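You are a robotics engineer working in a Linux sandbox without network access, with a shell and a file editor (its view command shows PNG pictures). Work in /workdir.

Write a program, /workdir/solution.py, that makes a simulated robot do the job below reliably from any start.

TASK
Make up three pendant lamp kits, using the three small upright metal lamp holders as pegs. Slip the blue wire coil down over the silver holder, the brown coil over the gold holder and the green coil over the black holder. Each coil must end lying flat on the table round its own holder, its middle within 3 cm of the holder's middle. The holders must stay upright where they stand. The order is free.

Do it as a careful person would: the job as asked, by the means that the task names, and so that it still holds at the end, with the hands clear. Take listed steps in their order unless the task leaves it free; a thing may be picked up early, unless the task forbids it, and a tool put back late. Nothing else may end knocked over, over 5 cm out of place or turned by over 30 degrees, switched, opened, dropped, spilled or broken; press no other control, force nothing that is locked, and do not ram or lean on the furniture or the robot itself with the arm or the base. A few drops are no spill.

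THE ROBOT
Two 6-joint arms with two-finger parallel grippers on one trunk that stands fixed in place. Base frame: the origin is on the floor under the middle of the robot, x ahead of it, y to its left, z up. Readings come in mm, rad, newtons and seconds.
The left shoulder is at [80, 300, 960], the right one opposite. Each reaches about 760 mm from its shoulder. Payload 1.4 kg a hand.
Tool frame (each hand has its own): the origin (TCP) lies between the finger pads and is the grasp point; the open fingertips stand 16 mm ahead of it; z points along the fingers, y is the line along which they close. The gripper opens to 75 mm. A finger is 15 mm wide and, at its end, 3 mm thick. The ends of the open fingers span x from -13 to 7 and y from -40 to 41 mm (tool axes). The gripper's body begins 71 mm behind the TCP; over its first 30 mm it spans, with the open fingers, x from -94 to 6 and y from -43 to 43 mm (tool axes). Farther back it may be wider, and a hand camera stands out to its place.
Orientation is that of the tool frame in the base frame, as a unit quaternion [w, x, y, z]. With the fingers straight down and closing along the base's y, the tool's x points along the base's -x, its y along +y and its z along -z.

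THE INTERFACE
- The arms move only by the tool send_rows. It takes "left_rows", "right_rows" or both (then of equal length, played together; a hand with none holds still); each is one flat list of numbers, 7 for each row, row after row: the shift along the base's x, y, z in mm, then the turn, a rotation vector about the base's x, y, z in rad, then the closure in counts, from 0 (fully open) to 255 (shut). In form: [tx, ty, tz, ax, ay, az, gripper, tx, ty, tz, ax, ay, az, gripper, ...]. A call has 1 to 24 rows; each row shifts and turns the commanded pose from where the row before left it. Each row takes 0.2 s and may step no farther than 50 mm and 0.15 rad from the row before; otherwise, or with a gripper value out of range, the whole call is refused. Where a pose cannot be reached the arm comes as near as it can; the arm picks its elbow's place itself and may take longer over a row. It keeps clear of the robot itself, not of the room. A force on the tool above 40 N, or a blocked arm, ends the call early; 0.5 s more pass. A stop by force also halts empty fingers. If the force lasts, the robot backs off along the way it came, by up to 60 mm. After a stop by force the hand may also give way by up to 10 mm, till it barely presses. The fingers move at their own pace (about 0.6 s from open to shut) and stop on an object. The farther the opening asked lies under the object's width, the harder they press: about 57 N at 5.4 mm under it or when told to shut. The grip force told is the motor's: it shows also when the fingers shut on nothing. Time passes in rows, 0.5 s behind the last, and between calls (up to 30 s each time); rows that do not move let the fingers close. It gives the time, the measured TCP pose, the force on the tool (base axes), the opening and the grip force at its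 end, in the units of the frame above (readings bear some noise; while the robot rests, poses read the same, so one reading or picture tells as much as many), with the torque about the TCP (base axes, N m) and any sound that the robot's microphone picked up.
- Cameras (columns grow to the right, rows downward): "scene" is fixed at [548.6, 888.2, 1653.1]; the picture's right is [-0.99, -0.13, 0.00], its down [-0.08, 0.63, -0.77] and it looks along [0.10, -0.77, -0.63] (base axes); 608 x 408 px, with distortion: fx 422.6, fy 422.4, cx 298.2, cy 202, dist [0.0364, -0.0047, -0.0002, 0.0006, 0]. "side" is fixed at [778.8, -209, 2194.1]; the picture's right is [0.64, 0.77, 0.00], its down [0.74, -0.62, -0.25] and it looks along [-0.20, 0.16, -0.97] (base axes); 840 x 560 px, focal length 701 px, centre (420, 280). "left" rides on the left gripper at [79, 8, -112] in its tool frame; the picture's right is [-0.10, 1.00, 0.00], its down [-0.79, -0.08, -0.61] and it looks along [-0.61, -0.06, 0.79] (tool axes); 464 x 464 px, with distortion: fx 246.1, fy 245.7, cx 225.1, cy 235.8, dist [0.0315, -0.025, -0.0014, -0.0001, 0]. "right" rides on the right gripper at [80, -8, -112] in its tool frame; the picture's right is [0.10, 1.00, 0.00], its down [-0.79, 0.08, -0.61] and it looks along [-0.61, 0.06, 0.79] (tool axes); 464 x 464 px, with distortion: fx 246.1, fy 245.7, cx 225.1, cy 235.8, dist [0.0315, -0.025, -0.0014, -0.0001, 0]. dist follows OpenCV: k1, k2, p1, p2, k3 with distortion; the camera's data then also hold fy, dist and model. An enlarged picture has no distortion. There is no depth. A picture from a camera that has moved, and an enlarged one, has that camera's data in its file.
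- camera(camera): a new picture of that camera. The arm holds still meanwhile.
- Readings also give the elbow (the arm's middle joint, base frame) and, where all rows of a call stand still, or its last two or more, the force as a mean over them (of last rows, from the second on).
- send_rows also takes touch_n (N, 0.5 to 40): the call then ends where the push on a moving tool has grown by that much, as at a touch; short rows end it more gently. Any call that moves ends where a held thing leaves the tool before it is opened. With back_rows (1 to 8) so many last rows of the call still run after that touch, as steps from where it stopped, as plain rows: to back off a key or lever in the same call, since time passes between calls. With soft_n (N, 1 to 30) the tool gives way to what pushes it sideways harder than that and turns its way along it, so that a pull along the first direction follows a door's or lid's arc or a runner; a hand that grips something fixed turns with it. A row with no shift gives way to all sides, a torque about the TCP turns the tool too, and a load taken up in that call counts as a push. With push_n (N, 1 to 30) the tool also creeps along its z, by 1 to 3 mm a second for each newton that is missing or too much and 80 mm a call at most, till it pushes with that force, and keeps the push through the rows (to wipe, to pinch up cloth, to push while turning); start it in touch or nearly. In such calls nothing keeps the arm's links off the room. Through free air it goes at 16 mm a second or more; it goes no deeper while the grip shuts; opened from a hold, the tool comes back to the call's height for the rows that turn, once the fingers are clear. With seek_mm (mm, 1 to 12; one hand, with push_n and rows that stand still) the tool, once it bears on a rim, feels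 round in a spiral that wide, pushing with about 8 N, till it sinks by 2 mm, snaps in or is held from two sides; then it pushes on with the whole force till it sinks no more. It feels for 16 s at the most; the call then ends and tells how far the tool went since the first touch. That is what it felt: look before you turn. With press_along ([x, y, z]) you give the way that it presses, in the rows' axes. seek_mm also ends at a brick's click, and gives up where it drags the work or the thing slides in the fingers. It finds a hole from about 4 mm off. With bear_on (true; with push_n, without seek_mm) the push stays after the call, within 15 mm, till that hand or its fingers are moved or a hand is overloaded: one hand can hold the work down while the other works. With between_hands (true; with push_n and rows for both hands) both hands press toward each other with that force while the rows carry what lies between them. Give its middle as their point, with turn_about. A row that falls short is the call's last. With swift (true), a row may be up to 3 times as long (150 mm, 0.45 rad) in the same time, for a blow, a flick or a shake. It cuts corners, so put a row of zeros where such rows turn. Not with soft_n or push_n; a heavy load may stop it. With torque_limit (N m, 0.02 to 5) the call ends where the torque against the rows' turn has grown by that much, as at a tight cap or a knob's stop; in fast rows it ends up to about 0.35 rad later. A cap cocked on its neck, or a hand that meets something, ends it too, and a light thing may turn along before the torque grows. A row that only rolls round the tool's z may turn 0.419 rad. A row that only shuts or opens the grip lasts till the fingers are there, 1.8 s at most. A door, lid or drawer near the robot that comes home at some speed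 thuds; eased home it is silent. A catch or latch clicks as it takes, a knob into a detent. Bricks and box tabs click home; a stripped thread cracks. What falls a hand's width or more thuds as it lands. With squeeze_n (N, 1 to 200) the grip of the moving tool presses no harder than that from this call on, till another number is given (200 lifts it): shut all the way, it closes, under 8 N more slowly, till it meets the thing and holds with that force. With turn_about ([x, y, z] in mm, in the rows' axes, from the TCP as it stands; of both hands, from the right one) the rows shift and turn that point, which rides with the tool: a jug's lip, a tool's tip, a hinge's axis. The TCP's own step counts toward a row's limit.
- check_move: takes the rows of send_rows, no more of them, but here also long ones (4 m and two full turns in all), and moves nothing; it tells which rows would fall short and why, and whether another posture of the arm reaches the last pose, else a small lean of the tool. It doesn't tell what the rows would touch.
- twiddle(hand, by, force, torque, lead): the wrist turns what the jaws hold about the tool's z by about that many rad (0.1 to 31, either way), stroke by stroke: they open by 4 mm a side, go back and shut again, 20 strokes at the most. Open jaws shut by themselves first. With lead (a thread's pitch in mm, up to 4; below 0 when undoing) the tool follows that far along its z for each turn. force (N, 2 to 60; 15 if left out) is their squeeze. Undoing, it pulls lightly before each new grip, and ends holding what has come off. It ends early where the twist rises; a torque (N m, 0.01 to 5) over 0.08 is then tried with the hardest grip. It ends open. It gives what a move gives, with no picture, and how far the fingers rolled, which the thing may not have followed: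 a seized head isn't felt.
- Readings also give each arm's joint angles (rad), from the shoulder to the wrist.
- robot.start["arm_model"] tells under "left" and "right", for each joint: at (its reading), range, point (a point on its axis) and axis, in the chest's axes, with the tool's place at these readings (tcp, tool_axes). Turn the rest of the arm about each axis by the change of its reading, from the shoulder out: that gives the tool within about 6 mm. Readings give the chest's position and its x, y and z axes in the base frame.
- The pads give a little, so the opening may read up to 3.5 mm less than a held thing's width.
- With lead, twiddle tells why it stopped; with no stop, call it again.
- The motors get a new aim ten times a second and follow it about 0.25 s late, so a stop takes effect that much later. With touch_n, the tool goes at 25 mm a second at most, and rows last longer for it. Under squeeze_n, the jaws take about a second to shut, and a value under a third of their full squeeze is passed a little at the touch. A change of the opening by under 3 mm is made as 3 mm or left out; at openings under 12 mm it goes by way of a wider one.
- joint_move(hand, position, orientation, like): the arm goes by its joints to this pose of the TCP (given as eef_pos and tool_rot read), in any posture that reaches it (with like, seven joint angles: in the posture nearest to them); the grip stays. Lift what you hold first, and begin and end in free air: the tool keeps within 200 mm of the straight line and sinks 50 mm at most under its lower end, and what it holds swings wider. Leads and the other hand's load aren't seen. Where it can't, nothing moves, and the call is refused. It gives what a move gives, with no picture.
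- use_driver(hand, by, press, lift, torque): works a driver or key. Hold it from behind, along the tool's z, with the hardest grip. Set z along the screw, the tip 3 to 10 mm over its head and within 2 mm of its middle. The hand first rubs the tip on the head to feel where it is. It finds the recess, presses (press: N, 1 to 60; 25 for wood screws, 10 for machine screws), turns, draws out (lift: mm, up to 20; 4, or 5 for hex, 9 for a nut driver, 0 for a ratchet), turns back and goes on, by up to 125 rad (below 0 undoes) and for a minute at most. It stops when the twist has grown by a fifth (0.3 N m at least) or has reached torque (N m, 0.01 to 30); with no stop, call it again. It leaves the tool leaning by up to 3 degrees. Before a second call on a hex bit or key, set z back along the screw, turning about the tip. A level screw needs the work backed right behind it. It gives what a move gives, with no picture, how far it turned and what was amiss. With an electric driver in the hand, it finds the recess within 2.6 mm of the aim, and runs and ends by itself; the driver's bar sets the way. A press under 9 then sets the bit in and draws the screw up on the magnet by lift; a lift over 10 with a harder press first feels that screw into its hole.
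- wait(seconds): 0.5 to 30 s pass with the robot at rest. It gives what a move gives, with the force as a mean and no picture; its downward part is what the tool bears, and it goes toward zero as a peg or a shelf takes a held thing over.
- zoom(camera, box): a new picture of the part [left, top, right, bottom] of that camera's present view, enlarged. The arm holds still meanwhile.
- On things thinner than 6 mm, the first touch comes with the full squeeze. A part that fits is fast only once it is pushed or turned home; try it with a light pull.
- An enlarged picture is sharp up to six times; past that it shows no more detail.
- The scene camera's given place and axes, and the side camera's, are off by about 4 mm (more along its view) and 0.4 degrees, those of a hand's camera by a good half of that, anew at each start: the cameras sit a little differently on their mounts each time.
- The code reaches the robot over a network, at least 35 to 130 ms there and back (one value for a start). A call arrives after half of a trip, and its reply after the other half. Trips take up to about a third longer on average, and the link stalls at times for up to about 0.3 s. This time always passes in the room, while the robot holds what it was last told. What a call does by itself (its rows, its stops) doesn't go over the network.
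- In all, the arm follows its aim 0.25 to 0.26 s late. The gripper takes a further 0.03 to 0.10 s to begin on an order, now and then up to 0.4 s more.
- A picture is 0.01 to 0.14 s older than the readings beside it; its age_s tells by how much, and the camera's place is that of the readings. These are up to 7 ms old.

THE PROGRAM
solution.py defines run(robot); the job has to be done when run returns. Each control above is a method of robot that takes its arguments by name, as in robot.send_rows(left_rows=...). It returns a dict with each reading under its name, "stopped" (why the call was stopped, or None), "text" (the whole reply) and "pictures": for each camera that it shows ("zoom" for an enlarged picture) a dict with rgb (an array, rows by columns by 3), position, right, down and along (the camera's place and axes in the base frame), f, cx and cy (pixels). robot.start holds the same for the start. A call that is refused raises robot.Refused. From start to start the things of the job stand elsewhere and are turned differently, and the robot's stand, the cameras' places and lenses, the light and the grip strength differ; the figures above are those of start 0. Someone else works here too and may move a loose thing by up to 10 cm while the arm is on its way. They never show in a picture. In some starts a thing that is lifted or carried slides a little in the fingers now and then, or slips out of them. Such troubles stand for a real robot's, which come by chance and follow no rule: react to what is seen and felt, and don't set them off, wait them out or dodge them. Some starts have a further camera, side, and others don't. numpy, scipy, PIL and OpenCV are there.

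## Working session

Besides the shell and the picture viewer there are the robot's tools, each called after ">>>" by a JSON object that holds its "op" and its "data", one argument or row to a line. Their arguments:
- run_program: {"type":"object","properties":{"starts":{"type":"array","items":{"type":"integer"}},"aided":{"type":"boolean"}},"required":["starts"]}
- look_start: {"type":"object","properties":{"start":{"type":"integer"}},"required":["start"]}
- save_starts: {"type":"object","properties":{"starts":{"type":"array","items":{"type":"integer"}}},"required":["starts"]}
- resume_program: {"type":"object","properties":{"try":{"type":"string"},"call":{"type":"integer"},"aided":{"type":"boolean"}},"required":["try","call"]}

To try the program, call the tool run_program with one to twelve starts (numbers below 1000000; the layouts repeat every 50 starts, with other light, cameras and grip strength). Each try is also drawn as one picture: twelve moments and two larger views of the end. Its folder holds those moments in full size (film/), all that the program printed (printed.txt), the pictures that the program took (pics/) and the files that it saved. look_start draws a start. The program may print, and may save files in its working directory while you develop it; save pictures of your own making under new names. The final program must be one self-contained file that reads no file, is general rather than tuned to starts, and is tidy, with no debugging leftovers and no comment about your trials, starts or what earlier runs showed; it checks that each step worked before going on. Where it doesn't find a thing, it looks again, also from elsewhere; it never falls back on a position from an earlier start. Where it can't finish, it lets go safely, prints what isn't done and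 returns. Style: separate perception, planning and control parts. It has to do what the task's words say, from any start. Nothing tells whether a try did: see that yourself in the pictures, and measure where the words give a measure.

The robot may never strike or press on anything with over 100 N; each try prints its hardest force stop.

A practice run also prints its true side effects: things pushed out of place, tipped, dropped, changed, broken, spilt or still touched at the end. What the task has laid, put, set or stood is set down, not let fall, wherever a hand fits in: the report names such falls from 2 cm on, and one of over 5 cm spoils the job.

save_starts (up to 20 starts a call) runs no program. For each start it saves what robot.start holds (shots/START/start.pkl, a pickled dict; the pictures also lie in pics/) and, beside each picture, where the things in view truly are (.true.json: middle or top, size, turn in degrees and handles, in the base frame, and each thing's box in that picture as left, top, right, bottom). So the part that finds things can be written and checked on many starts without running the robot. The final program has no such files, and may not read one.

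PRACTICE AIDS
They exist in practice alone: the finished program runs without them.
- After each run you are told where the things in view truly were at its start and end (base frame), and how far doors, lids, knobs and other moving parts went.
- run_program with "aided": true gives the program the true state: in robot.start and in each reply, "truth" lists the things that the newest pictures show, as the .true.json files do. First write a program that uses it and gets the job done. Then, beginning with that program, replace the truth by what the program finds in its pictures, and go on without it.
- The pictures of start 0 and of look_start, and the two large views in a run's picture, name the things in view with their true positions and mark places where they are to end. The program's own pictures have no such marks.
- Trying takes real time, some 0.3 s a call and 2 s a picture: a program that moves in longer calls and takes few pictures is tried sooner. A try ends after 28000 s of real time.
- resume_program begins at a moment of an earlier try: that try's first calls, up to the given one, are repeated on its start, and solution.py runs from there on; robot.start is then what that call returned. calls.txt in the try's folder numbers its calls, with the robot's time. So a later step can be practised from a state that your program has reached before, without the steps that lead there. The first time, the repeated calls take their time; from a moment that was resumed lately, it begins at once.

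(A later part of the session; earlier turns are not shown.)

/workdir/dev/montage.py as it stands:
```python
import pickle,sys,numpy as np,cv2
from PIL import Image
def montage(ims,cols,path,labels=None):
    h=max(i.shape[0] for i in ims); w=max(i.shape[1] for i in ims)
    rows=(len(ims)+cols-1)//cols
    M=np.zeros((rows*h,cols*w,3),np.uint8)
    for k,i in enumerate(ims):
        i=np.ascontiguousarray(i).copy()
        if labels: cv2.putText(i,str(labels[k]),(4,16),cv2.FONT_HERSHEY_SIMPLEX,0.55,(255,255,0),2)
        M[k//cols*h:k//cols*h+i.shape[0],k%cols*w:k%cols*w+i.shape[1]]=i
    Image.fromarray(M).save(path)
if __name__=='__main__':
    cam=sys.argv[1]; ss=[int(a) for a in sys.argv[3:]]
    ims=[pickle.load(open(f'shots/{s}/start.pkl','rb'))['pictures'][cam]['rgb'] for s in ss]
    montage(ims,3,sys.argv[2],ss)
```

```bash
cd /workdir/dev; cat src/40_control.py src/50_job.py; cat tracing.py
```

```text
# =============================================================================
# Control
# =============================================================================

# How far each joint yields to the coil's weight, per mm of its lever.
YIELD = np.array([0.0, 4.7, 4.7, 25.0, 25.0, 25.0]) * DEG / 1000
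MAX_TRIM = np.array([3.0, 3.0, 3.0, 6.0, 6.0, 8.0]) * DEG


class Setback(Exception):
    """A step didn't work out."""


class Hand:
    """Moves one arm's tool to true poses, making up for the give of its joints."""

    def __init__(self, robot, name):
        self.robot, self.name = robot, name
        self.arm = Arm(robot.start, name)
        self._take(robot.start)
        self.mount = self.read.inverse() @ picture_pose(robot.start["pictures"][name])
        self.command = self.read
        self.closure = 0
        self.trim = np.zeros(6)
        self.hold = None         # the held coil's ring in tool axes

    @property
    def pose(self):
        return self.arm.truly(self.read)

    @property
    def grips_wall(self):
        return abs(self.gap - HELD_GAP) < 11

    def look(self):
        return View(self.robot.camera(camera=self.name)["pictures"][self.name], self.pose @ self.mount)

    def correct(self, motion):
        """Take in that the tool is off from where it was believed to be by this motion."""
        self.arm.calibrate(self.read, motion @ self.pose)

    def follow(self, tools, propped=0.0):
        """Go through the poses. Propped is the share of the coil's weight that its foot then bears."""
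        commands = [self._command_for(tool, share)
                    for tool, share in zip(tools, np.broadcast_to(propped, len(tools)))]
        steps = (45.0, 0.14) if self.hold is None else (16.0, 0.06)
        poses = [self.command] + interpolate([self.command, *commands], *steps)
        self.command = poses[-1]
        self._send([[*(b.p - a.p), *rotvec(b.R @ a.R.T), self.closure] for a, b in zip(poses, poses[1:])])

    def glide(self, goal, step=12.0, propped=0.0):
        self.follow(interpolate([self.pose, goal], step, 4 * DEG), propped)

    def settle(self, goal, within=3.0):
        """Trim the command till the readings show the tool at the goal."""
        for _ in range(4):
            if np.linalg.norm(goal.p - self.pose.p) < within and np.linalg.norm(rotvec(goal.R @ self.pose.R.T)) < 2 * DEG:
                return
            lag = self.arm.angles(goal) - self.arm.angles(self.pose)
            self.trim = np.clip(self.trim + 0.8 * lag, -MAX_TRIM, MAX_TRIM)
            self.follow([goal])

    def move(self, goal):
        self.glide(goal)
        self.settle(goal)

    def set_fingers(self, gaps, pause=1):
        """Bring the fingers to each of the gaps in turn, with so many rows of rest after each."""
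        closures = [int(round(255 * (1 - gap / 75))) for gap in gaps]
        self.closure = closures[-1]
        self._send([[0.0] * 6 + [closure] for closure in closures for _ in range(1 + pause)])

    def _command_for(self, tool, propped):
        chain, angles = self.arm.chain, self.arm.angles(tool)
        if self.hold is not None:
            placed, pivots, axes = chain.place(angles)
            lever = placed.point(self.hold.centre) - pivots
            lever -= propped * (placed.point(grip_of(self.hold).inverse().p) - pivots)
            angles = angles - YIELD * dot(axes, np.cross(lever, -UP))
        return chain.place(np.clip(angles + self.trim, chain.lowest + DEG, chain.highest - DEG))[0]

    def _send(self, rows):
        for first in range(0, len(rows), 24):
            flat = [float(value) for row in rows[first:first + 24] for value in row]
            reply = self.robot.send_rows(**{f"{self.name}_rows": flat})
            self._take(reply)
            if reply["stopped"]:
                self.command, self.trim = self.read, np.zeros(6)
                raise Setback(f"the {self.name} arm stopped: {reply['stopped']}")

    def _take(self, reply):
        w, x, y, z = reply[f"{self.name}_tool_rot"]
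        self.read = Pose(np.array(reply[f"{self.name}_eef_pos"], float), Rotation.from_quat([x, y, z, w]).as_matrix())
        self.gap = reply[f"{self.name}_finger_gap"]


# =============================================================================
# The job
# =============================================================================

ATTEMPTS = 5             # for each coil


class Job:
    def __init__(self, robot):
        self.hands = {name: Hand(robot, name) for name in ("left", "right")}
        self.cameras = [FixedCamera(robot, name) for name in ("scene", "side") if name in robot.start["pictures"]]
        self.world = World()
        self.attempts = dict.fromkeys(KITS, 0)

    def run(self):
        for hand in self.hands.values():
            hand.glide(hand.pose.shifted(max(TABLE_Z + 120 - hand.pose.p[2], 0) * UP), step=40.0)
            self.transit(hand, hand.arm.rest_pose())
        self.survey()
        while (pick := self.next_pick()) is not None:
            self.attempts[pick.colour] += 1
            self.make_kit(pick)
        for colour, finish in KITS.items():
            if not self.world.is_seated(colour):
                print(f"Not done: the {colour} coil does not lie round the {finish} holder.")

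    def next_pick(self):
        arms = [hand.arm for hand in self.hands.values()]
        todo = [colour for colour in KITS if self.world.knows(colour) and not self.world.is_seated(colour)
                and self.attempts[colour] < ATTEMPTS]
        picks = [plan_pick(arms, self.world, colour) for colour in todo]
        return min(filter(None, picks), key=lambda pick: pick.cost, default=None)

    def make_kit(self, pick):
        hand, colour = self.hands[pick.arm.name], pick.colour
        try:
            self.take(hand, pick)
            self.deliver(hand, colour)
        except Setback as setback:
            print(f"The {colour} coil: {setback}.")
        self.let_go(hand, colour)
        self.transit(hand, hand.arm.rest_pose())
        self.review(colour)

    # ---- looking ----

    def close_ups(self, *points, reach):
        area = np.array([np.min(points, axis=0)[:2] - reach, np.max(points, axis=0)[:2] + reach])
        return [view for camera in self.cameras if (view := camera.close_up(area))]

    def survey(self):
        """Find the things anywhere on the table with the fixed cameras."""
        areas = [np.array([[360.0, y - 200], [880.0, y + 200]]) for y in (-300, -30, 240)]
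        sightings = [sight_things([(view, area + [[-60], [60]]) for area in areas if (view := camera.close_up(area))])
                     for camera in self.cameras]
        poses = [camera.pose for camera in self.cameras]
        adjusted = reconcile(poses, sightings) if len(poses) == 2 else poses
        found = [(score, thing, reproject(point, old, new))
                 for seen, old, new in zip(sightings, poses, adjusted) for thing, (score, point) in seen.items()]
        for camera, pose in zip(self.cameras, adjusted):
            camera.pose = pose
        for _, (kind, colour), point in sorted(found, key=lambda entry: entry[0]):
            if kind == "coil":
                self.world.coils[colour] = Ring.lying(point)
            else:
                self.world.holders[colour] = point

    def review(self, colour):
        """Look again at a coil that is out of the hand, and at its holder."""
        last = self.world.coils[colour].centre
        views = self.close_ups(last, self.world.holders[colour], reach=150)
        self.update_holder(views, colour)
        fit = fit_resting_coil(views, colour, around(last, 150))
        if fit.support >= SURE_COIL:
            self.world.coils[colour] = fit.at_rest

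    def update_holder(self, views, colour):
        fits = [fit for view in views if (fit := refind_holder(view, self.world, colour))]
        if fits:
            self.world.holders[colour] = mean_foot(fits)
        return bool(fits)

    def sight_coil(self, hand, colour):
        """Measure the coil from just above it, and by that where the hand truly is."""
        last = self.world.coils[colour]
        near = fit_resting_coil([hand.look()], colour, around(last.centre, 130), 15.0, 4 * DEG)
        if near.support < SURE_COIL:
            raise Setback("it isn't where it was")
        far = fit_resting_coil(self.close_ups(near.ring.centre, reach=140), colour, around(near.ring.centre, 50))
        if far.support >= SURE_COIL:
            self.world.coils[colour] = far.at_rest
        elif near.leans or last.tilt > 0 or ground_distance(near.ring.centre, last.centre) > 25:
            self.world.coils[colour] = near.at_rest
        hand.correct(near.ring.motion_to(self.world.coils[colour]))

    def track(self, hand, colour, standing=False):
        """Measure how the coil lies in the fingers, where it truly is, and where its holder is."""
        if not hand.grips_wall:
            raise Setback("it slipped from the fingers")
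        view, believed = hand.look(), hand.hold.moved(hand.pose)
        held = fit_coil([Outline(view, colour, believed)], believed, 10.0, 10 * DEG)
        if held.support >= 0.3:
            believed = held.ring
            hand.hold = believed.moved(hand.pose.inverse())
        guess = believed.at_height(0) if standing else believed
        views = self.close_ups(guess.centre, self.world.holders[colour], reach=120)
        seen = fit_coil([Outline(far, colour, guess) for far in views], guess, 1.5 if standing else 6.0, 3 * DEG)
        hand.correct(believed.motion_to(seen.ring if seen.support >= SURE_COIL else guess))
        view.pose = hand.pose @ hand.mount
        if not self.update_holder(views, colour) or seen.support < SURE_COIL:
            self.update_holder([view], colour)

    # ---- handling ----

    def transit(self, hand, goal):
        hand.trim = np.zeros(6)
        hand.follow(plan_transit(hand.arm, hand.pose, goal, self.world))

    def take(self, hand, pick):
        """Grip the coil's wall, following the coil if it has been moved."""
        colour = pick.colour
        hand.set_fingers([OPEN_GAP], pause=0)
        for _ in range(4):
            expected = self.world.coils[colour]
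            self.transit(hand, withdrawn(pick.tool(expected)))
            self.sight_coil(hand, colour)
            ring = self.world.coils[colour]
            if ground_distance(ring.centre, expected.centre) > 25 or angle_between(ring.normal, expected.normal) > 8 * DEG:
                pick = plan_pick([hand.arm], self.world, colour)
                if pick is None:
                    raise Setback("it was moved out of this arm's way")
                continue
            hand.move(withdrawn(pick.tool(ring)))
            hand.move(pick.tool(ring))
            check = fit_coil([Outline(hand.look(), colour, ring)], ring, 10.0, 4 * DEG)
            if check.support >= 0.3 and np.linalg.norm(check.ring.centre - ring.centre) < 11:
                hand.correct(check.ring.motion_to(ring))
                hand.set_fingers([0.0])
                if not hand.grips_wall:
                    raise Setback("the fingers missed its wall")
                hand.hold = ring.moved(hand.pose.inverse())
                return
            hand.glide(withdrawn(hand.pose))
        raise Setback("the hand couldn't be set on its wall")

    def deliver(self, hand, colour):
        """Bring the held coil over its holder and stand it on its foot there."""
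        self.lift(hand)
        for _ in range(4):
            hook = self.approach(hand, colour)
            if self.hook_on(hand, colour, hook):
                return
        raise Setback("it couldn't be lined up with its holder")

    def lift(self, hand):
        start, goal = hand.pose, lifted(hand.pose)
        hand.trim = np.zeros(6)
        hand.follow([start, start, start, *interpolate([start, goal], 9.0, 1.0)][:6], propped=[1, 0.6, 0.3, 0, 0, 0])
        hand.settle(goal, within=6.0)

    def lower(self, hand, tool):
        """Go down till the coil's foot stands, and hand its weight over to the table."""
        sunk = tool.shifted(-4 * UP)
        hand.glide(sunk, step=6.0)
        hand.follow([sunk] * 4, propped=[0.2, 0.4, 0.6, 0.8])

    def approach(self, hand, colour):
        """Carry the coil to just before its holder; returns the hook to go on with."""
        for _ in range(5):
            self.track(hand, colour)
            grip = grip_of(hand.hold)
            frame = hand.pose @ grip.inverse()
            carry = plan_carry(hand.arm, frame, grip, self.world, colour)
            if carry.cost >= IMPOSSIBLE:
                raise Setback("there is no clear way to its holder with this grip")
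            goal = carry.frames[-1]
            if np.linalg.norm(goal.p - frame.p) < 30 and angle_between(goal.R[:, 0], frame.R[:, 0]) < 12 * DEG:
                return carry.hook
            hand.follow([step @ grip for step in interpolate([frame, *carry.frames], 14.0, 3 * DEG)])
            hand.settle(goal @ grip, within=5.0)
        raise Setback("it couldn't be brought up to its holder")

    def hook_on(self, hand, colour, hook):
        """Pass the coil's raised side over the holder and lower its foot; tells whether it stands right."""
        def miss():
            foot = (hand.pose @ grip_of(hand.hold).inverse()).p
            return ground_distance(foot, hook.down(self.world.holders[colour]).p)

        for _ in range(4):
            hand.move(hook.over(self.world.holders[colour]) @ grip_of(hand.hold))
            self.track(hand, colour)
            if miss() > 30:
                return False
            if miss() > 7:
                continue
            self.lower(hand, hook.down(self.world.holders[colour]) @ grip_of(hand.hold))
            self.track(hand, colour, standing=True)
            if miss() < 10:
                return True
            self.lift(hand)
        return False

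    def let_go(self, hand, colour):
        """Ease the coil down flat, if one is held, and draw the hand clear."""
        if hand.hold is not None:
            frame = hand.pose @ grip_of(hand.hold).inverse()
            if hand.grips_wall:
                if hand.hold.moved(hand.pose).height > 6:
                    self.lower(hand, hand.pose.shifted(-hand.hold.moved(hand.pose).height * UP))
                hand.set_fingers(np.arange(hand.gap - 3, LEAVE_GAP + 1.5, 3.1), pause=2)
            self.world.coils[colour] = Ring.lying(frame.p + COIL_OUTER * level(azimuth_of(frame.R[:, 0])))
            hand.hold = None
        elif hand.gap < LEAVE_GAP:
            hand.set_fingers([LEAVE_GAP])
        hand.trim = np.zeros(6)
        hand.glide(withdrawn(hand.pose))


def run(robot):
    Job(robot).run()


# ======================= development tracing (not part of the final program) =======================
import pickle as _pk, time as _time, traceback as _tb
np.set_printoptions(precision=1,suppress=True,linewidth=220)
_LOG=[]; _TXT=[]; _S={'job':None,'truth':[],'t':0,'n':0,'tag':''}
def _say(*a): _TXT.append(f"[{_S['n']:3d} {_S['t']:5.1f}] "+' '.join(str(x) for x in a))
def _pack(r):
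    r=dict(r); r['pictures']={k:{**p,'rgb':cv2.imencode('.png',np.ascontiguousarray(p['rgb']),[cv2.IMWRITE_PNG_COMPRESSION,1])[1]} for k,p in r.get('pictures',{}).items()}
    return r
def _state():
    j=_S['job']
    if j is None: return None
    ring=lambda r:None if r is None else (r.centre,r.normal)
    return dict(hands={n:dict(read=(h.read.p,h.read.R),pose=(h.pose.p,h.pose.R),hold=ring(h.hold),cmd=(h.command.p,h.command.R),trim=h.trim.copy(),gap=h.gap) for n,h in j.hands.items()},
        coils={c:ring(r) for c,r in j.world.coils.items()},holders=dict(j.world.holders),cams={c.name:(c.pose.p,c.pose.R) for c in j.cameras})
class _Robot:
    def __init__(s,r):
        s._r=r; s.start=dict(r.start); s.Refused=r.Refused
        if HIDE: s.start['pictures']={k:v for k,v in r.start['pictures'].items() if k not in HIDE}
        _LOG.append(dict(call='start',kw={},reply=_pack(r.start),state=None,tag=''))
    def __getattr__(s,name):
        def f(**kw):
            st=_state(); r=getattr(s._r,name)(**kw); _S['n']+=1; _S['t']=r.get('time',_S['t'])
            if r.get('pictures') and 'truth' in r: _S['truth']=r['truth']+_S['truth']
            _LOG.append(dict(call=name,kw=kw,reply=_pack(r),state=st,tag=_S['tag']))
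            if r.get('stopped') or 'sound' in r.get('text','').lower() or 'heard' in r.get('text','').lower(): _say('STOP/SOUND',r.get('stopped'),[l for l in r['text'].split('\n') if 'sound' in l.lower() or 'heard' in l.lower()])
            return r
        return f
def _true(name,p):
    c=[o for o in _S['truth'] if o['name']==name and np.linalg.norm(np.array(o['centre'])[:2]-p[:2])<70]
    return c[0] if c else None
def _wrap(cls,name,after=None):
    f=getattr(cls,name)
    def g(self,*a,**k):
        old=_S['tag']; 
        if cls is Job: _S['tag']=name; _S['job']=self
        t=_time.process_time()
        try: r=f(self,*a,**k)
        except Setback as e: _say(name,'SETBACK',e); raise
        finally: _S['tag']=old
        if after: after(self,r,*a,**k)
        return r
    setattr(cls,name,g)
def _rel(self,colour,ring):
    h=self.world.holders.get(colour); tc=_true('wire coil',ring.centre); th=None if h is None else _true('lamp holder',h)
    s=f'ring {ring.centre} tilt {ring.tilt/DEG:.0f} h {ring.height:.0f}'
    if tc: s+=f" err {ring.centre-tc['centre']} dt {ring.tilt/DEG-tc['tilt']:.0f}"
    if h is not None: s+=f' holder {h[:2]}'
    if tc and th: s+=f" RELERR {(ring.centre-tc['centre']-h+th['centre'])[:2]}"
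    return s
def _skew(h): return f'shift {h.arm.shift} skew {rotvec(h.arm.skew)/DEG}'
_wrap(Job,'survey',lambda s,r:_say('survey',{c:v.centre[:2] for c,v in s.world.coils.items()},{c:v[:2] for c,v in s.world.holders.items()}))
_wrap(Job,'next_pick',lambda s,r:r and _say('PICK',r.colour,r.arm.name,f'cost {r.cost:.1f} heading {r.heading/DEG:.0f} side {r.grip.R[0,1]:.0f} lean {np.arccos(-r.grip.R[2,2])/DEG:.0f}'))
_wrap(Job,'sight_coil',lambda s,r,h,c:_say('sight',_rel(s,c,s.world.coils[c]),_skew(h)))
_wrap(Job,'track',lambda s,r,h,c,standing=False:_say('track'+'*'*standing,_rel(s,c,h.hold.moved(h.pose)),_skew(h),'grip',grip_of(h.hold).p,grip_of(h.hold).R[0,2].round(2),'gap',h.gap))
_wrap(Job,'review',lambda s,r,c:_say('review',c,c in s.world.coils and _rel(s,c,s.world.coils[c]),'seated',s.world.is_seated(c)))
_wrap(Job,'approach',lambda s,r,h,c:_say(f'hook heading {r.heading/DEG:.0f} tilt {r.tilt/DEG:.0f} depth {r.depth:.0f}'))
for _n in('take','lift','lower','hook_on','let_go','transit','run'): _wrap(Job,_n)
def _fol(s,r,tools,*a,**k):
    g=tools[-1]; _say('   ',_S['tag'],len(tools),'off',s.pose.p-g.p,'lag',(s.arm.angles(s.pose)-s.arm.angles(g))/DEG,'trim',s.trim/DEG)
_wrap(Hand,'follow',_fol)
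_fc=fit_coil
def fit_coil(o,g,hs,ts):
    r=_fc(o,g,hs,ts)
    if ts<15*DEG and _S['tag']!='survey': _say('      fit',[len(x.rays) for x in o],f'sup {r.support:.2f} mis {r.misfit:.0f}',r.ring.centre-g.centre,f'{angle_between(r.ring.normal,g.normal)/DEG:.1f}')
    return r
_rh=refind_holder
def refind_holder(v,w,c):
    r=_rh(v,w,c); _say('      holder',v.size[0],r and f'{r.finish} {r.score:.2f} {(r.foot-w.holders[c])[:2]}'); return r
_run=run
def run(robot):
    t=_time.process_time()
    try: _run(_Robot(robot))
    except Exception: _say(_tb.format_exc()); print('CRASH',_tb.format_exc()[-300:])
    finally:
        _say(f'cpu {_time.process_time()-t:.0f}')
        _pk.dump(_LOG,open('log.pkl','wb')); open('trace.txt','w').write('\n'.join(_TXT)+'\n')
```

```bash
cd /workdir/dev; cat t7.py t20.py lib.py pics.py calls.py; ls /workdir /workdir/tries 2>/dev/null | head -80
```

```text
from lib import *
import json,glob,sys
lay=pickle.load(open('layouts.pkl','rb'))
st=pickle.load(open('../shots/0/start.pkl','rb'))
arms=[Arm(st,n) for n in('left','right')]
def world(s,rng):
    L=lay[s]; C=Clutter(); g=table_grid(C.AREA,C.STEP,880.)
    T=[o for f in glob.glob(f'../shots/{s}/**/*.true.json',recursive=True) for o in json.load(open(f))['things']]
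    c=np.array([o for o in T if 'table' in o['name']][0]['top'][:2])+[160,-420]
    solid=(((g[...,:2]-c)/[112.5,143])**2).sum(-1)<1; C.map=C._distance_from(solid)-C._distance_from(~solid)
    w=World(C); w.coils={c:Ring.lying(p) for c,p in L['coils'].items()}; w.holders={c:np.array([*p,880.]) for c,p in L['holders'].items()}
    w.ties={c:rng.uniform(0,np.pi) for c in KITS}
    return w
def desc(p):
    z=p.grip.R[:,2]; return f'{p.colour[:2]} {p.arm.name[0]} c{p.cost:.1f} s{np.sign(p.grip.R[0,1]):.0f} l{abs(np.arcsin(z[1]))/DEG:.0f} k{np.arctan2(z[0],-z[2])/DEG:.0f} h{p.heading/DEG:.0f}'
if __name__=='__main__':
  rng=np.random.default_rng(0)
  for s in lay:
    w=world(s,rng); out=[]; t=time.time()
    while True:
        p=cheapest(plan_move(arms,w,c) for c in KITS if not w.is_seated(c))
        if p is None or len(out)>4: break
        c=plan_carry(p.arm,lifted(frame_on(w.coils[p.colour],level(p.heading))),p.grip,w,p.colour); h=w.holders[p.colour]
        sl=p.arm.chain.solve(c.hook.over(h)@p.grip)[1]
        out.append(f'{desc(p)}>{c.hook.heading/DEG:.0f} a{c.hook.tilt/DEG:.0f} d{c.hook.depth:.0f},{c.hook.aside:.0f} sl{sl:.0f} z{c.frames[0].p[2]-880:.0f}'.replace(' k0','').replace(' z30','')+(f' hat{w.clutter.distance(laid_flat(c.hook.down(h))):.0f}' if w.clutter.distance(h)<95 else '')+' |')
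        w.coils[p.colour]=Ring.lying(laid_flat(c.hook.down(h)))
    print(s,*out,'' if len(out)==3 else 'FAIL',f'{time.time()-t:.0f}s')
from t7 import *
w=world(18,np.random.default_rng(0)); a=arms[1]; c='brown'; h=w.holders[c]; print(a.distance(h),a.distance(w.coils[c].centre))
hd,b=pick_headings(a,w,c)
for side in(-1,1):
  for lean in (0,8,16,24,32):
    g=grip_pose(side,lean*DEG); tk=pick_costs(a,frame_on(w.coils[c],level(hd))@g,w,c)
    hooks,cs=hook_options(a,w,c); hc=hook_costs(a,hooks,g,w,c); out=[]
    for t in (44,48,52,56,60):
        m=np.where(abs(hooks.tilt/DEG-t)<1)[0]; k=m[np.argmin((cs+hc)[m])]; H=hooks[k]; T=H.down(h)@g
        out.append(f"{t}: c{min(hc[k],99):.1f} sw{(H.heading-a.bearing(h))/DEG:.0f} sl{a.chain.solve(H.over(h)@g)[1]:.0f}/{a.chain.solve(withdrawn(T))[1]:.0f} hr{T.points(gripper_points(46)[1])[:,2].min()-880:.0f}")
    print(side,lean,f'take {min(tk.min(),99):.1f}',' | '.join(out))
import glob as _g
for _f in sorted(_g.glob('/workdir/dev/src/*.py')): exec(compile(open(_f).read(),_f,'exec'))
import pickle,time
from data import runs
from montage import montage
np.set_printoptions(precision=2,suppress=True,linewidth=200)
campose=picture_pose
def quat(q): return Rotation.from_quat([q[1],q[2],q[3],q[0]]).as_matrix()
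def mkview(st,p):
    for n in('scene','side'):
        if n in st['pictures'] and np.allclose(st['pictures'][n]['position'],p['position'],atol=.2): return View(p,campose(st['pictures'][n]))
    return View(p,campose(p))
def rgb(v): return np.clip(np.exp(v.log)-4,0,255).astype(np.uint8)
def draw_ring(im,v,r,col=(255,0,0)):
    w=r.wall_points(48)-r.centre
    for rad in(COIL_MID-COIL_WALL+1.5,COIL_OUTER-1.5):
        for h in(-COIL_HALF+1.5,COIL_HALF-1.5):
            uv=v.project(r.centre+w*rad/COIL_MID+h*r.normal)
            for q in uv[v.contains(uv)]: cv2.circle(im,(int(round(q[0])),int(round(q[1]))),1,col,-1)
def draw_holder(im,v,foot,col=(255,0,0)):
    t=v.pose.p-foot; uv=v.project(foot+holder_edges(np.arctan2(t[1],t[0]))[0])
    for q in uv[v.contains(uv)]: cv2.circle(im,(int(round(q[0])),int(round(q[1]))),1,col,-1)
def true_coils(r): return dict(zip(KITS,sorted([np.array(o['centre']) for o in r['truth'] if o['name']=='wire coil'],key=lambda c:-c[1])))
import sys
from lib import *
def load(d):
    import glob
    d=sorted(glob.glob('/workdir/runs/'+d))[-1]
    L=pickle.load(open(d+'/log.pkl','rb'))
    return L
def unpack(p): return {**p,'rgb':cv2.imdecode(p['rgb'],1)}
if __name__=='__main__':
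    # pics.py size cols run:idx,idx ...
    size,cols=int(sys.argv[1]),int(sys.argv[2]); ims=[];lab=[]
    for a in sys.argv[3:]:
        d,ii=a.split(':'); L=load(d)
        idx=[j for i in ii.split(',') for j in (range(int(i.split('-')[0]),int(i.split('-')[1])+1) if '-' in i else [int(i)])]
        for i in idx:
            for k,p in L[i]['reply'].get('pictures',{}).items():
                im=unpack(p)['rgb']; s=size/max(im.shape[:2]); ims.append(cv2.resize(im,None,fx=s,fy=s,interpolation=cv2.INTER_AREA)); lab.append(f"{d[-3:]} {i} {L[i]['tag']}")
    montage(ims,cols,'v.png',lab)
from pics import *
import sys
L=load(sys.argv[1]); a,b=int(sys.argv[2]),int(sys.argv[3])
for i,e in enumerate(L[a:b+1],a):
    if e['call'] not in('send_rows',): continue
    n=[k for k in e['kw']][0].split('_')[0]; r=e['reply']; rows=np.array(e['kw'][n+'_rows']).reshape(-1,7); h=e['state']['hands'][n]
    ch=Chain(L[0]['reply'],n)
    print(i,e['tag'],len(rows),'d',rows[:,:3].sum(0).round(0),'g',rows[-1,6],'pos',np.round(r[n+'_eef_pos']),'cmd-read',(h['cmd'][0]-r[n+'_eef_pos']).round(0),'slack %.0f'%ch.solve(Pose(*h['cmd']))[1],'F',np.round(r[n+'_wrist_force']),'gap',r[n+'_finger_gap'],r['stopped'] or '')
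/workdir:
dev
pics
runs
shots
solution.py
start0
```

```bash
cd /workdir/dev; python3 t20.py; ls ../runs | tail -30; cat ../runs/007_start8/trace.txt | head -70
```

```text
773.3635690928297 519.3407455611392
-1 0 take 99.0 44: c99.0 sw8 sl-12/1 hr12 | 48: c3.4 sw8 sl3/20 hr9 | 52: c1.7 sw8 sl18/38 hr6 | 56: c99.0 sw8 sl32/55 hr2 | 60: c99.0 sw8 sl45/71 hr-1
-1 8 take 99.0 44: c99.0 sw0 sl-13/-0 hr11 | 48: c3.5 sw0 sl3/19 hr8 | 52: c1.8 sw0 sl18/38 hr5 | 56: c99.0 sw0 sl33/55 hr2 | 60: c99.0 sw0 sl46/72 hr-1
-1 16 take 1.7 44: c99.0 sw-8 sl-12/2 hr10 | 48: c3.2 sw-8 sl4/21 hr7 | 52: c1.8 sw0 sl19/37 hr4 | 56: c99.0 sw0 sl33/55 hr1 | 60: c99.0 sw0 sl47/71 hr-2
-1 24 take 0.0 44: c99.0 sw-8 sl-9/4 hr9 | 48: c2.7 sw-8 sl7/23 hr6 | 52: c99.0 sw-8 sl22/41 hr3 | 56: c99.0 sw-8 sl35/58 hr-0 | 60: c99.0 sw0 sl44/66 hr-3
-1 32 take 0.0 44: c99.0 sw-16 sl-4/12 hr7 | 48: c2.5 sw-16 sl11/29 hr4 | 52: c99.0 sw-16 sl25/46 hr1 | 56: c99.0 sw-16 sl37/61 hr-2 | 60: c99.0 sw-8 sl47/70 hr-4
1 0 take 99.0 44: c99.0 sw-8 sl-12/1 hr12 | 48: c3.4 sw-8 sl3/20 hr9 | 52: c1.7 sw-8 sl18/38 hr6 | 56: c99.0 sw-8 sl32/55 hr2 | 60: c99.0 sw-8 sl45/71 hr-1
1 8 take 99.0 44: c99.0 sw0 sl-13/-0 hr11 | 48: c3.5 sw0 sl3/19 hr8 | 52: c1.8 sw0 sl18/38 hr5 | 56: c99.0 sw0 sl33/55 hr2 | 60: c99.0 sw0 sl46/72 hr-1
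1 16 take 1.7 44: c99.0 sw8 sl-12/2 hr10 | 48: c3.2 sw8 sl4/21 hr7 | 52: c1.8 sw0 sl19/37 hr4 | 56: c99.0 sw0 sl33/55 hr1 | 60: c99.0 sw0 sl47/71 hr-2
1 24 take 0.0 44: c99.0 sw8 sl-9/4 hr9 | 48: c2.7 sw8 sl7/23 hr6 | 52: c99.0 sw8 sl22/41 hr3 | 56: c99.0 sw8 sl35/58 hr-0 | 60: c99.0 sw0 sl44/66 hr-3
1 32 take 0.0 44: c99.0 sw16 sl-4/12 hr7 | 48: c2.5 sw16 sl11/29 hr4 | 52: c99.0 sw16 sl25/46 hr1 | 56: c99.0 sw16 sl37/61 hr-2 | 60: c99.0 sw8 sl47/70 hr-4
002_start1
003_start1
004_start1
005_start50
005_start52
005_start53
005_start54
005_start55
005_start56
005_start57
005_start58
005_start59
005_start60
005_start63
005_start68
006_start0
006_start18
007_start1
007_start10
007_start13
007_start19
007_start2
007_start3
007_start5
007_start6
007_start8
[  1   1.3]     run 3 off [ 0.9 -2.  -5.9] lag [-0.4  0.5  0.8 -0.9 -0.  -0.3] trim [0. 0. 0. 0. 0. 0.]
[  2   3.1]     transit 6 off [ 1.4 -1.   1.1] lag [-0.5 -0.1 -0.2 -0.1  0.2 -0.4] trim [0. 0. 0. 0. 0. 0.]
[  3   4.3]     run 3 off [-0.3 -0.1 -5.6] lag [-0.   0.6  0.8 -0.6 -0.  -0. ] trim [0. 0. 0. 0. 0. 0.]
[  4   6.2]     transit 6 off [ 2.9  0.5 -2.4] lag [ 0.7  0.3  0.2 -0.7 -0.3 -0. ] trim [0. 0. 0. 0. 0. 0.]
[ 10   6.2] survey {'green': array([ 475. , -241.1]), 'brown': array([543.8, -26.4]), 'blue': array([540.4, 208.7])} {'blue': array([712.7, 241.2]), 'brown': array([778. , -36.9]), 'green': array([ 710.2, -244.5])}
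[ 10   6.2] PICK green right cost 0.4 heading -2 side 1 lean 0
[ 12  17.2]     transit 21 off [-3.4 -1.8  1. ] lag [-0.3 -0.8  0.9 -0.1  0.1 -0.5] trim [0. 0. 0. 0. 0. 0.]
[ 13  17.2]       fit [204] sup 0.92 mis 10 [-1.7 -2.7  5.9] 3.6
[ 15  17.2]       fit [209, 221] sup 0.79 mis 28 [-1.6 10.1  0.6] 0.0
[ 15  17.2] sight ring [ 475.8 -241.7  894.5] tilt 0 h 0 err [ 1.8  1.3 -0.5] dt 0 holder [ 710.2 -244.5] RELERR [ 1.6 -0.1] shift [ 1.4 -3.8 -1.5] skew [-0.1  3.6  0. ]
[ 16  20.8]     take 1 off [ 0.7 -0.7 -2.9] lag [-0.2  1.  -0.6  0.5  0.1 -0.4] trim [0. 0. 0. 0. 0. 0.]
[ 17  21.6]     take 1 off [-0.5 -0.5 -0.9] lag [-0.  -0.2  0.5 -0.3 -0.1  0.1] trim [ 0.1 -0.8  0.5 -0.4 -0.1  0.3]
[ 18  23.6]     take 7 off [-0.1 -0.   8.4] lag [ 0.1 -1.6  0.1  0.3 -0.2  0.2] trim [ 0.1 -0.8  0.5 -0.4 -0.1  0.3]
[ 19  24.4]     take 1 off [-0.5 -0.1  3.4] lag [ 0.  -1.   0.6 -0.4 -0.1  0.1] trim [ 0.1  0.5  0.4 -0.7  0.   0.2]
[ 20  25.2]     take 1 off [-0.4 -0.   2.9] lag [ 0.  -0.6  0.1  0.2 -0.1  0.2] trim [ 0.1  1.3 -0.  -0.4  0.1  0.1]
[ 21  25.2]       fit [236] sup 0.83 mis 9 [ 1.3 -2.1 -1.2] 0.3
[ 23  29.2]     lift 6 off [ 2.3  0.7 -0.3] lag [ 0.  -0.1  0.3 -1.   0.2  0. ] trim [0. 0. 0. 0. 0. 0.]
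[ 24  29.2]       fit [224] sup 0.88 mis 11 [-0.3 -8.2 -0.1] 1.2
[ 26  29.2]       fit [208, 247] sup 0.75 mis 23 [-1.1  0.8 -3. ] 1.1
[ 26  29.2]       holder 608 black 0.82 [0.  0.5]
[ 26  29.2]       holder 840 black 0.88 [-0.5  1. ]
[ 26  29.2] track ring [ 476.7 -248.4  918. ] tilt 1 h 22 err [ 1.7  1.6 -1. ] dt 1 holder [ 709.9 -243.8] RELERR [ 1.8 -0.6] shift [-1.  -0.8 -3. ] skew [-1.3  4.1 -0.1] grip [12.4  0.  19.2] 0.01 gap 30.4
[ 27  34.3]     approach 16 off [ 0.4  2.2 14.1] lag [ 0.2 -1.5 -0.   0.   0.2  0.2] trim [0. 0. 0. 0. 0. 0.]
[ 28  35.1]     approach 1 off [0.9 1.2 5.1] lag [ 0.1 -0.5 -0.  -0.2  0.1  0.2] trim [-0.1  1.2  0.  -0.  -0.2 -0.1]
[ 29  36.1]     approach 1 off [ 1.  -0.8  2.4] lag [-0.1 -0.1 -0.3  0.1  0.  -0.3] trim [-0.2  1.6  0.   0.1 -0.2 -0.3]
[ 30  36.1]       fit [204] sup 0.75 mis 9 [0.5 0.4 0.4] 0.3
[ 32  36.1]       fit [216, 247] sup 0.96 mis 23 [-2.   2.7 -9.8] 0.6
[ 32  36.1]       holder 608 None
[ 32  36.1]       holder 840 black 0.66 [-1.  0.]
[ 32  36.1] track ring [ 648.7 -237.9  957. ] tilt 32 h 26 err [-0.3  2.1  0. ] dt -0 holder [ 708.9 -243.8] RELERR [ 0.9 -0.1] shift [ -3.3   2.  -12.2] skew [-1.4  4.7 -0.1] grip [11.8  0.  19.1] 0.01 gap 30.4
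[ 32  36.1] hook heading 5 tilt 32 depth 74
[ 33  38.6]     hook_on 4 off [ 2.7 -1.2  2.6] lag [-0.   0.  -0.4 -0.3 -0.4  0.2] trim [-0.2  1.6  0.   0.1 -0.2 -0.3]
[ 34  39.4]     hook_on 1 off [ 2.1 -1.1  1.7] lag [-0.1 -0.1  0.1 -0.7 -0.1 -0.2] trim [-0.2  1.6  0.3  0.4  0.1 -0.4]
[ 35  39.4]       fit [208] sup 0.75 mis 10 [ 0.5  0.  -0.2] 0.3
[ 37  39.4]       fit [215, 227] sup 0.88 mis 21 [-0.5  0.5 -0. ] 0.4
[ 37  39.4]       holder 608 silver 0.67 [ 1. -1.]
[ 37  39.4]       holder 840 None
[ 37  39.4] track ring [ 695.1 -245.5  961.8] tilt 33 h 30 err [ 0.1  2.5 -0.2] dt 1 holder [ 709.9 -244.8] RELERR [0.2 1.3] shift [ -4.1   2.4 -11.8] skew [-1.2  5.1  0. ] grip [11.5 -0.  19.8] 0.0 gap 30.4
[ 38  42.4]     lower 6 off [ 1.  -1.7  5.8] lag [-0.1 -0.4 -0.3  0.2 -0.1 -0.3] trim [-0.2  1.6  0.3  0.4  0.1 -0.4]
[ 39  43.8]     lower 4 off [ 0.7 -2.2  3.7] lag [-0.3 -0.3 -0.  -0.1  0.4 -0.5] trim [-0.2  1.6  0.3  0.4  0.1 -0.4]
[ 40  43.8]       fit [203] sup 0.79 mis 12 [-1.5 -0.1  0.2] 0.7
[ 42  43.8]       fit [195, 238] sup 0.83 mis 27 [ 1.9 -0.1  4.8] 0.8
[ 42  43.8]       holder 608 black 0.86 [0.5 0.5]
[ 42  43.8]       holder 840 gold 0.54 [-0.5  0.5]
[ 42  43.8] track* ring [ 695.2 -248.3  936.9] tilt 33 h 4 err [ 0.2  2.7 -0.1] dt 0 holder [ 710.1 -244.3] RELERR [0.1 1. ] shift [-1.8  2.4 -9.7] skew [-1.5  4.4 -0.2] grip [12.6  0.  18.6] 0.0 gap 30.4
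[ 44  52.5]     let_go 7 off [ -0.6  -0.4 -12.5] lag [-0.1  0.6  1.4 -1.1  0.   0.1] trim [0. 0. 0. 0. 0. 0.]
[ 46  58.7]     transit 25 off [ 2.4 -0.8  0.6] lag [ 0.2  0.4 -0.5 -0.  -0.2  0.1] trim [0. 0. 0. 0. 0. 0.]
[ 48  58.7]       holder 608 black 0.78 [0. 0.]
[ 48  58.7]       holder 840 black 0.85 [0. 0.]
[ 48  58.7]       fit [212, 208] sup 0.92 mis 19 [-0.4 -0.5  1.1] 0.0
[ 48  58.7] review green ring [ 713.2 -224.8  894.5] tilt 0 h 0 err [ 0.2  2.2 -0.5] dt 0 holder [ 710.1 -244.3] RELERR [0.1 0.5] seated True
[ 48  58.7] PICK blue left cost 0.8 heading 29 side 1 lean 16
[ 50  66.6]     transit 10 off [-0.7  2.   3.7] lag [ 0.2 -0.4 -0.3  0.4  0.3 -0.4] trim [0. 0. 0. 0. 0. 0.]
[ 51  66.6]       fit [223] sup 0.92 mis 8 [ 1.9 -0.1 -0.6] 2.2
[ 53  66.6]       fit [240, 237] sup 1.00 mis 18 [-1.8  3.3  0.6] 0.0
[ 53  66.6] sight ring [540.4 207.9 894.5] tilt 0 h 0 err [ 0.4 -1.1 -0.5] dt 0 holder [712.7 241.2] RELERR [ 0.7 -0.3] shift [ 3.4 -1.7 -0.7] skew [ 2.1 -0.5  0. ]
[ 54  70.5]     take 1 off [ 0.3 -2.5 -1.6] lag [-0.3  0.7 -0.7  0.3  0.1 -0.5] trim [0. 0. 0. 0. 0. 0.]
[ 55  71.3]     take 1 off [-0.6  0.8 -2.6] lag [ 0.1  0.2  0.3 -0.1  0.   0.2] trim [ 0.3 -0.5  0.5 -0.3 -0.1  0.4]
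[ 56  73.3]     take 7 off [1.  4.7 7.5] lag [ 0.7 -1.3  0.4  0.1 -0.3  1.1] trim [ 0.3 -0.5  0.5 -0.3 -0.1  0.4]
[ 57  74.1]     take 1 off [-0.3 -0.4  1.4] lag [-0.1 -0.4  0.4 -0.3  0.1 -0.1] trim [-0.3  0.5  0.2 -0.3  0.1 -0.5]
[ 58  74.1]       fit [247] sup 0.79 mis 10 [ 0.2  0.9 -0.8] 0.6
[ 60  77.6]     lift 6 off [ 0.4 -0.1 -1.1] lag [-0.   0.4 -0.3  0.2  0.1  0. ] trim [0. 0. 0. 0. 0. 0.]
[ 61  77.6]       fit [215] sup 0.75 mis 10 [-0.7 -4.   0.6] 0.3
[ 63  77.6]       fit [244, 207] sup 0.92 mis 19 [-0.7  0.3 -1.5] 0.4
[ 63  77.6]       holder 608 silver 0.77 [-0.5 -0.5]
[ 63  77.6]       holder 840 silver 0.80 [-0.5  0.5]
[ 63  77.6] track ring [539.4 204.1 918.4] tilt 0 h 23 err [ 0.4 -0.9 -0.6] dt 0 holder [712.2 241.2] RELERR [ 1.2 -0.2] shift [ 2.4 -2.4 -2.1] skew [ 2.4 -1.1  0. ] grip [15.3  0.  16.2] 0.03 gap 26.5
[ 64  82.2]     approach 14 off [ 1.4 -3.8  7.4] lag [-0.3 -0.3 -0.9  0.5 -0.2 -0.4] trim [0. 0. 0. 0. 0. 0.]
[ 65  83.0]     approach 1 off [ 0.8 -0.9  4.3] lag [-0.  -0.3 -0.4  0.2 -0.2  0. ] trim [ 0.2  0.2  0.7 -0.4  0.2  0.3]
[ 66  83.0]       fit [200] sup 0.83 mis 9 [-0.1 -0.1  0.7] 0.4
```

```bash
cd /workdir/dev; grep -v '^\[.\{9\}\]  \+\(fit\|holder\|take\|transit\|run\)' ../runs/006_start18/trace.txt | cut -c1-230 | head -60; cat ../runs/006_start18/printed.txt
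```

```text
[ 10   6.3] survey {'green': array([ 478.4, -371.9]), 'brown': array([477.6,   7.5]), 'blue': array([505.1, 261.7])} {'brown': array([ 812.2, -101.3]), 'blue': array([689.5, 136.2]), 'green': array([ 652.4, -378.8])}
[ 10   6.3] PICK green right cost 0.4 heading 10 side -1 lean 0
[ 15  17.8] sight ring [ 478.6 -371.8  894.5] tilt 0 h 0 err [ 1.6 -0.8 -0.5] dt 0 holder [ 652.4 -378.8] RELERR [ 1.1 -1. ] shift [ 3.5  0.7 -0.8] skew [-0.   0.5  0. ]
[ 27  30.4] sight ring [ 488.  -296.1  894.5] tilt 0 h 0 err [ 2.  -1.1 -0.5] dt 0 holder [ 652.4 -378.8] RELERR [ 1.5 -1.3] shift [ 5.2  0.4 -0.1] skew [0.7 0.4 0. ]
[ 32  44.2] sight ring [ 488.  -296.3  894.5] tilt 0 h 0 err [ 2.  -1.3 -0.5] dt 0 holder [ 652.4 -378.8] RELERR [ 1.6 -1.4] shift [ 1.2 -6.8 -1.1] skew [ 3.  -0.6  0. ]
[ 38  54.8]     lift 6 off [ 1.7  0.4 -1.4] lag [ 0.1  0.3 -0.  -0.4 -0.   0.1] trim [0. 0. 0. 0. 0. 0.]
[ 41  54.8] track ring [ 487.6 -300.1  917.7] tilt 0 h 23 err [ 1.6 -2.1 -1.3] dt 0 holder [ 652.2 -379.8] RELERR [ 1.4 -1.3] shift [-0.9 -4.8  0.1] skew [ 3.  -0.4  0. ] grip [14.1  0.  18.4] 0.01 gap 22.1
[ 42  59.4]     approach 13 off [ 3.8  1.5 12.5] lag [ 0.2 -0.9 -1.   0.4  0.   0.1] trim [0. 0. 0. 0. 0. 0.]
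[ 43  60.2]     approach 1 off [1.9 1.8 7.5] lag [ 0.4 -0.7 -0.4  0.1 -0.3  0.1] trim [-0.2  0.7  0.8 -0.3 -0.  -0.1]
[ 44  61.1]     approach 1 off [ 0.5 -0.7  2. ] lag [-0.1 -0.3  0.1 -0.3 -0.1  0.1] trim [-0.5  1.2  1.1 -0.4  0.3 -0.1]
[ 47  61.1] track ring [ 594.2 -358.8  961. ] tilt 32 h 29 err [ 0.2 -0.8 -1. ] dt 0 holder [ 651.7 -378.8] RELERR [ 0.6 -1. ] shift [-2.9  0.  -1.4] skew [ 2.7  0.2 -0.3] grip [14.4 -0.  22.4] -0.0 gap 22.0
[ 47  61.1] hook heading -8 tilt 32 depth 74
[ 48  63.9]     hook_on 4 off [-0.9 -1.6 -2.1] lag [-0.1 -0.4  1.2 -1.2 -0.3  0.3] trim [-0.5  1.2  1.1 -0.4  0.3 -0.1]
[ 51  63.9] track ring [ 634.9 -379.6  957.7] tilt 32 h 26 err [-0.1 -0.6 -0.3] dt 0 holder [ 652.7 -380.3] RELERR [-0.8  0.7] shift [-3.  -1.  -1.6] skew [ 2.7  0.1 -0.3] grip [14.5  0.  22. ] 0.0 gap 22.0
[ 52  66.8]     lower 5 off [-1.  -3.   3.6] lag [-0.3 -0.5  0.1  0.2 -0.1 -0. ] trim [-0.5  1.2  1.1 -0.4  0.3 -0.1]
[ 53  68.3]     lower 4 off [-0.6 -2.4  1.1] lag [-0.3 -0.3  0.4 -0.4  0.1  0.1] trim [-0.5  1.2  1.1 -0.4  0.3 -0.1]
[ 56  68.3] track* ring [ 636.8 -381.6  933.3] tilt 33 h 1 err [-0.2 -0.6 -0.7] dt -0 holder [ 652.  -380.1] RELERR [-0.2  0.5] shift [-3.3 -1.2  0.2] skew [ 3.2 -0.6  0.1] grip [13.8 -0.  22.7] 0.0 gap 22.0
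[ 59  79.6]     let_go 7 off [ 0.1  1.1 -9.6] lag [ 0.2  0.8  0.6 -0.6 -0.1  0.2] trim [0. 0. 0. 0. 0. 0.]
[ 62  83.7] review green ring [ 650.4 -383.7  894.5] tilt 0 h 0 err [ 0.4 -0.7 -0.5] dt 0 holder [ 652.5 -379.8] RELERR [-0.1  0.1] seated True
[ 62  83.7] PICK blue left cost 0.5 heading -35 side -1 lean 8
[ 67  90.7] sight ring [505.  261.6 894.5] tilt 0 h 0 err [ 1.  -3.4 -0.5] dt 0 holder [689.5 136.2] RELERR [ 0.5 -0.6] shift [ 1.8 -5.2 -4. ] skew [1.2 1.3 0. ]
[ 75 102.8]     lift 6 off [ 0.6 -1.8 -2.1] lag [-0.1  0.1  0.3 -0.5 -0.3 -0. ] trim [0. 0. 0. 0. 0. 0.]
[ 78 102.8] track ring [504.4 263.9 917.2] tilt 1 h 22 err [ 0.4 -3.1 -0.8] dt 1 holder [689.3 136.4] RELERR [ 0.2 -0.5] shift [-0.9 -3.6 -4.3] skew [ 0.5  1.6 -0. ] grip [15.6  0.  17.6] 0.03 gap 26.9
[ 79 107.8]     approach 16 off [ 2.7  0.4 20.1] lag [ 0.1 -1.6 -1.1  0.7 -0.1  0.3] trim [0. 0. 0. 0. 0. 0.]
[ 80 109.0]     approach 1 off [0.6 0.4 5.4] lag [ 0.  -0.6 -0.  -0.1  0.1  0.3] trim [-0.1  1.3  0.9 -0.5  0.1 -0.2]
[ 81 109.8]     approach 1 off [ 0.7 -0.7 -0. ] lag [-0.1  0.1 -0.1 -0.1  0.1 -0.4] trim [-0.1  1.7  0.9 -0.5  0.  -0.5]
[ 84 109.8] track ring [635.  160.6 961.5] tilt 31 h 30 err [-0.  -2.4  0.5] dt 0 holder [689.8 136.9] RELERR [-0.8 -0.4] shift [ 0.6 -2.2 -6.8] skew [1.2 1.9 0.3] grip [15.8  0.  16.4] 0.03 gap 26.9
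[ 84 109.8] hook heading -15 tilt 32 depth 74
[ 85 112.4]     hook_on 4 off [-0.2 -0.1 -2.7] lag [ 0.   0.1  0.5 -0.5 -0.1 -0. ] trim [-0.1  1.7  0.9 -0.5  0.  -0.5]
[ 88 112.4] track ring [674.7 140.7 956.7] tilt 32 h 25 err [ 0.7 -3.3  0.7] dt 0 holder [689.3 135.9] RELERR [ 0.4 -0.2] shift [ 0.8 -2.1 -7.4] skew [1.  1.7 0.3] grip [15.7 -0.  16.2] 0.03 gap 26.9
[ 89 115.3]     lower 5 off [1.5 0.2 3.7] lag [ 0.1 -0.2 -0.3  0.  -0.2 -0.1] trim [-0.1  1.7  0.9 -0.5  0.  -0.5]
[ 90 116.8]     lower 4 off [2.6 0.6 1.6] lag [ 0.  -0.   0.  -0.7  0.3 -0.1] trim [-0.1  1.7  0.9 -0.5  0.  -0.5]
[ 93 116.8] track* ring [676.9 140.  933.8] tilt 33 h 1 err [ 0.9 -3.  -0.2] dt -0 holder [689.3 136.8] RELERR [ 0.6 -0.8] shift [ 1.7 -2.7 -6.6] skew [ 0.4  1.  -0. ] grip [15.5  0.  15.4] 0.04 gap 26.9
[ 95 125.6]     let_go 7 off [  0.    0.9 -10.7] lag [ 0.1  0.9  0.4 -0.3 -0.1  0.2] trim [0. 0. 0. 0. 0. 0.]
[ 99 132.5] review blue ring [695.  124.4 894.5] tilt 0 h 0 err [-0.  -2.6 -0.5] dt 0 holder [689.3 136.8] RELERR [-0.3 -0.3] seated True
[ 99 132.5] PICK brown right cost 4.3 heading -4 side -1 lean 24
[105 142.2] sight ring [477.2   8.3 894.5] tilt 0 h 0 err [ 1.2 -2.7 -0.5] dt 0 holder [ 812.2 -101.3] RELERR [ 0.9 -0.5] shift [ 1.3 -2.  -2.9] skew [-0.3  1.   0.1]
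[112 153.8]     lift 6 off [ 1.8  0.3 -1.7] lag [-0.1  0.2  0.1 -0.5  0.  -0.1] trim [0. 0. 0. 0. 0. 0.]
[115 153.8] track ring [475.8   7.9 917.3] tilt 0 h 22 err [ 0.8 -3.1 -1.7] dt 0 holder [ 812.2 -101.3] RELERR [ 0.5 -0.8] shift [ 2.1 -2.8 -6.3] skew [1.4 1.6 0.1] grip [15.6 -0.  14.3] -0.02 gap 29.3
[116 159.7] STOP/SOUND stopped in row 18 (right hand): the held thing left the tool; the commanded pose is now the measured one []
[116 159.7] follow SETBACK the right arm stopped: stopped in row 18 (right hand): the held thing left the tool; the commanded pose is now the measured one
[116 159.7] approach SETBACK the right arm stopped: stopped in row 18 (right hand): the held thing left the tool; the commanded pose is now the measured one
[117 161.7]     let_go 7 off [  1.4   1.3 -12.1] lag [ 0.2  1.   0.6 -0.5 -0.4  0.1] trim [0. 0. 0. 0. 0. 0.]
[120 166.0] review brown ring [715.6 -55.2 894.5] tilt 0 h 0 err [ 0.6 -3.2 -0.5] dt 0 holder [ 812.2 -101.4] RELERR [ 0.4 -0.8] seated False
[120 166.0] cpu 34
The brown coil: the right arm stopped: stopped in row 18 (right hand): the held thing left the tool; the commanded pose is now the measured one.
Not done: the brown coil does not lie round the gold holder.
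```

```bash
cd /workdir/dev; grep -n 'STOP' ../runs/00[67]*/trace.txt | cut -c1-250; ls ../runs/007_start19 ../runs/007_start19/film | head -40
```

```text
../runs/006_start18/trace.txt:126:[116 159.7] STOP/SOUND stopped in row 18 (right hand): the held thing left the tool; the commanded pose is now the measured one []
../runs/007_start3/trace.txt:44:[ 41  46.5] STOP/SOUND stopped in row 5 (right hand): the force on the tool passed its limit at 40 N (the readings are from after the stop); the commanded pose is now the measured one []
../runs/007_start8/trace.txt:132:[117 146.7] STOP/SOUND stopped in row 1 (right hand): the arm was blocked; the commanded pose is now the measured one []
../runs/007_start19:
calls.txt
film
film.png
log.pkl
pics
printed.txt
solution.py
trace.txt

../runs/007_start19/film:
00_0s.png
01_13s.png
02_30s.png
03_41s.png
04_58s.png
05_71s.png
06_91s.png
07_107s.png
08_125s.png
09_141s.png
10_169s.png
11_187s.png
```

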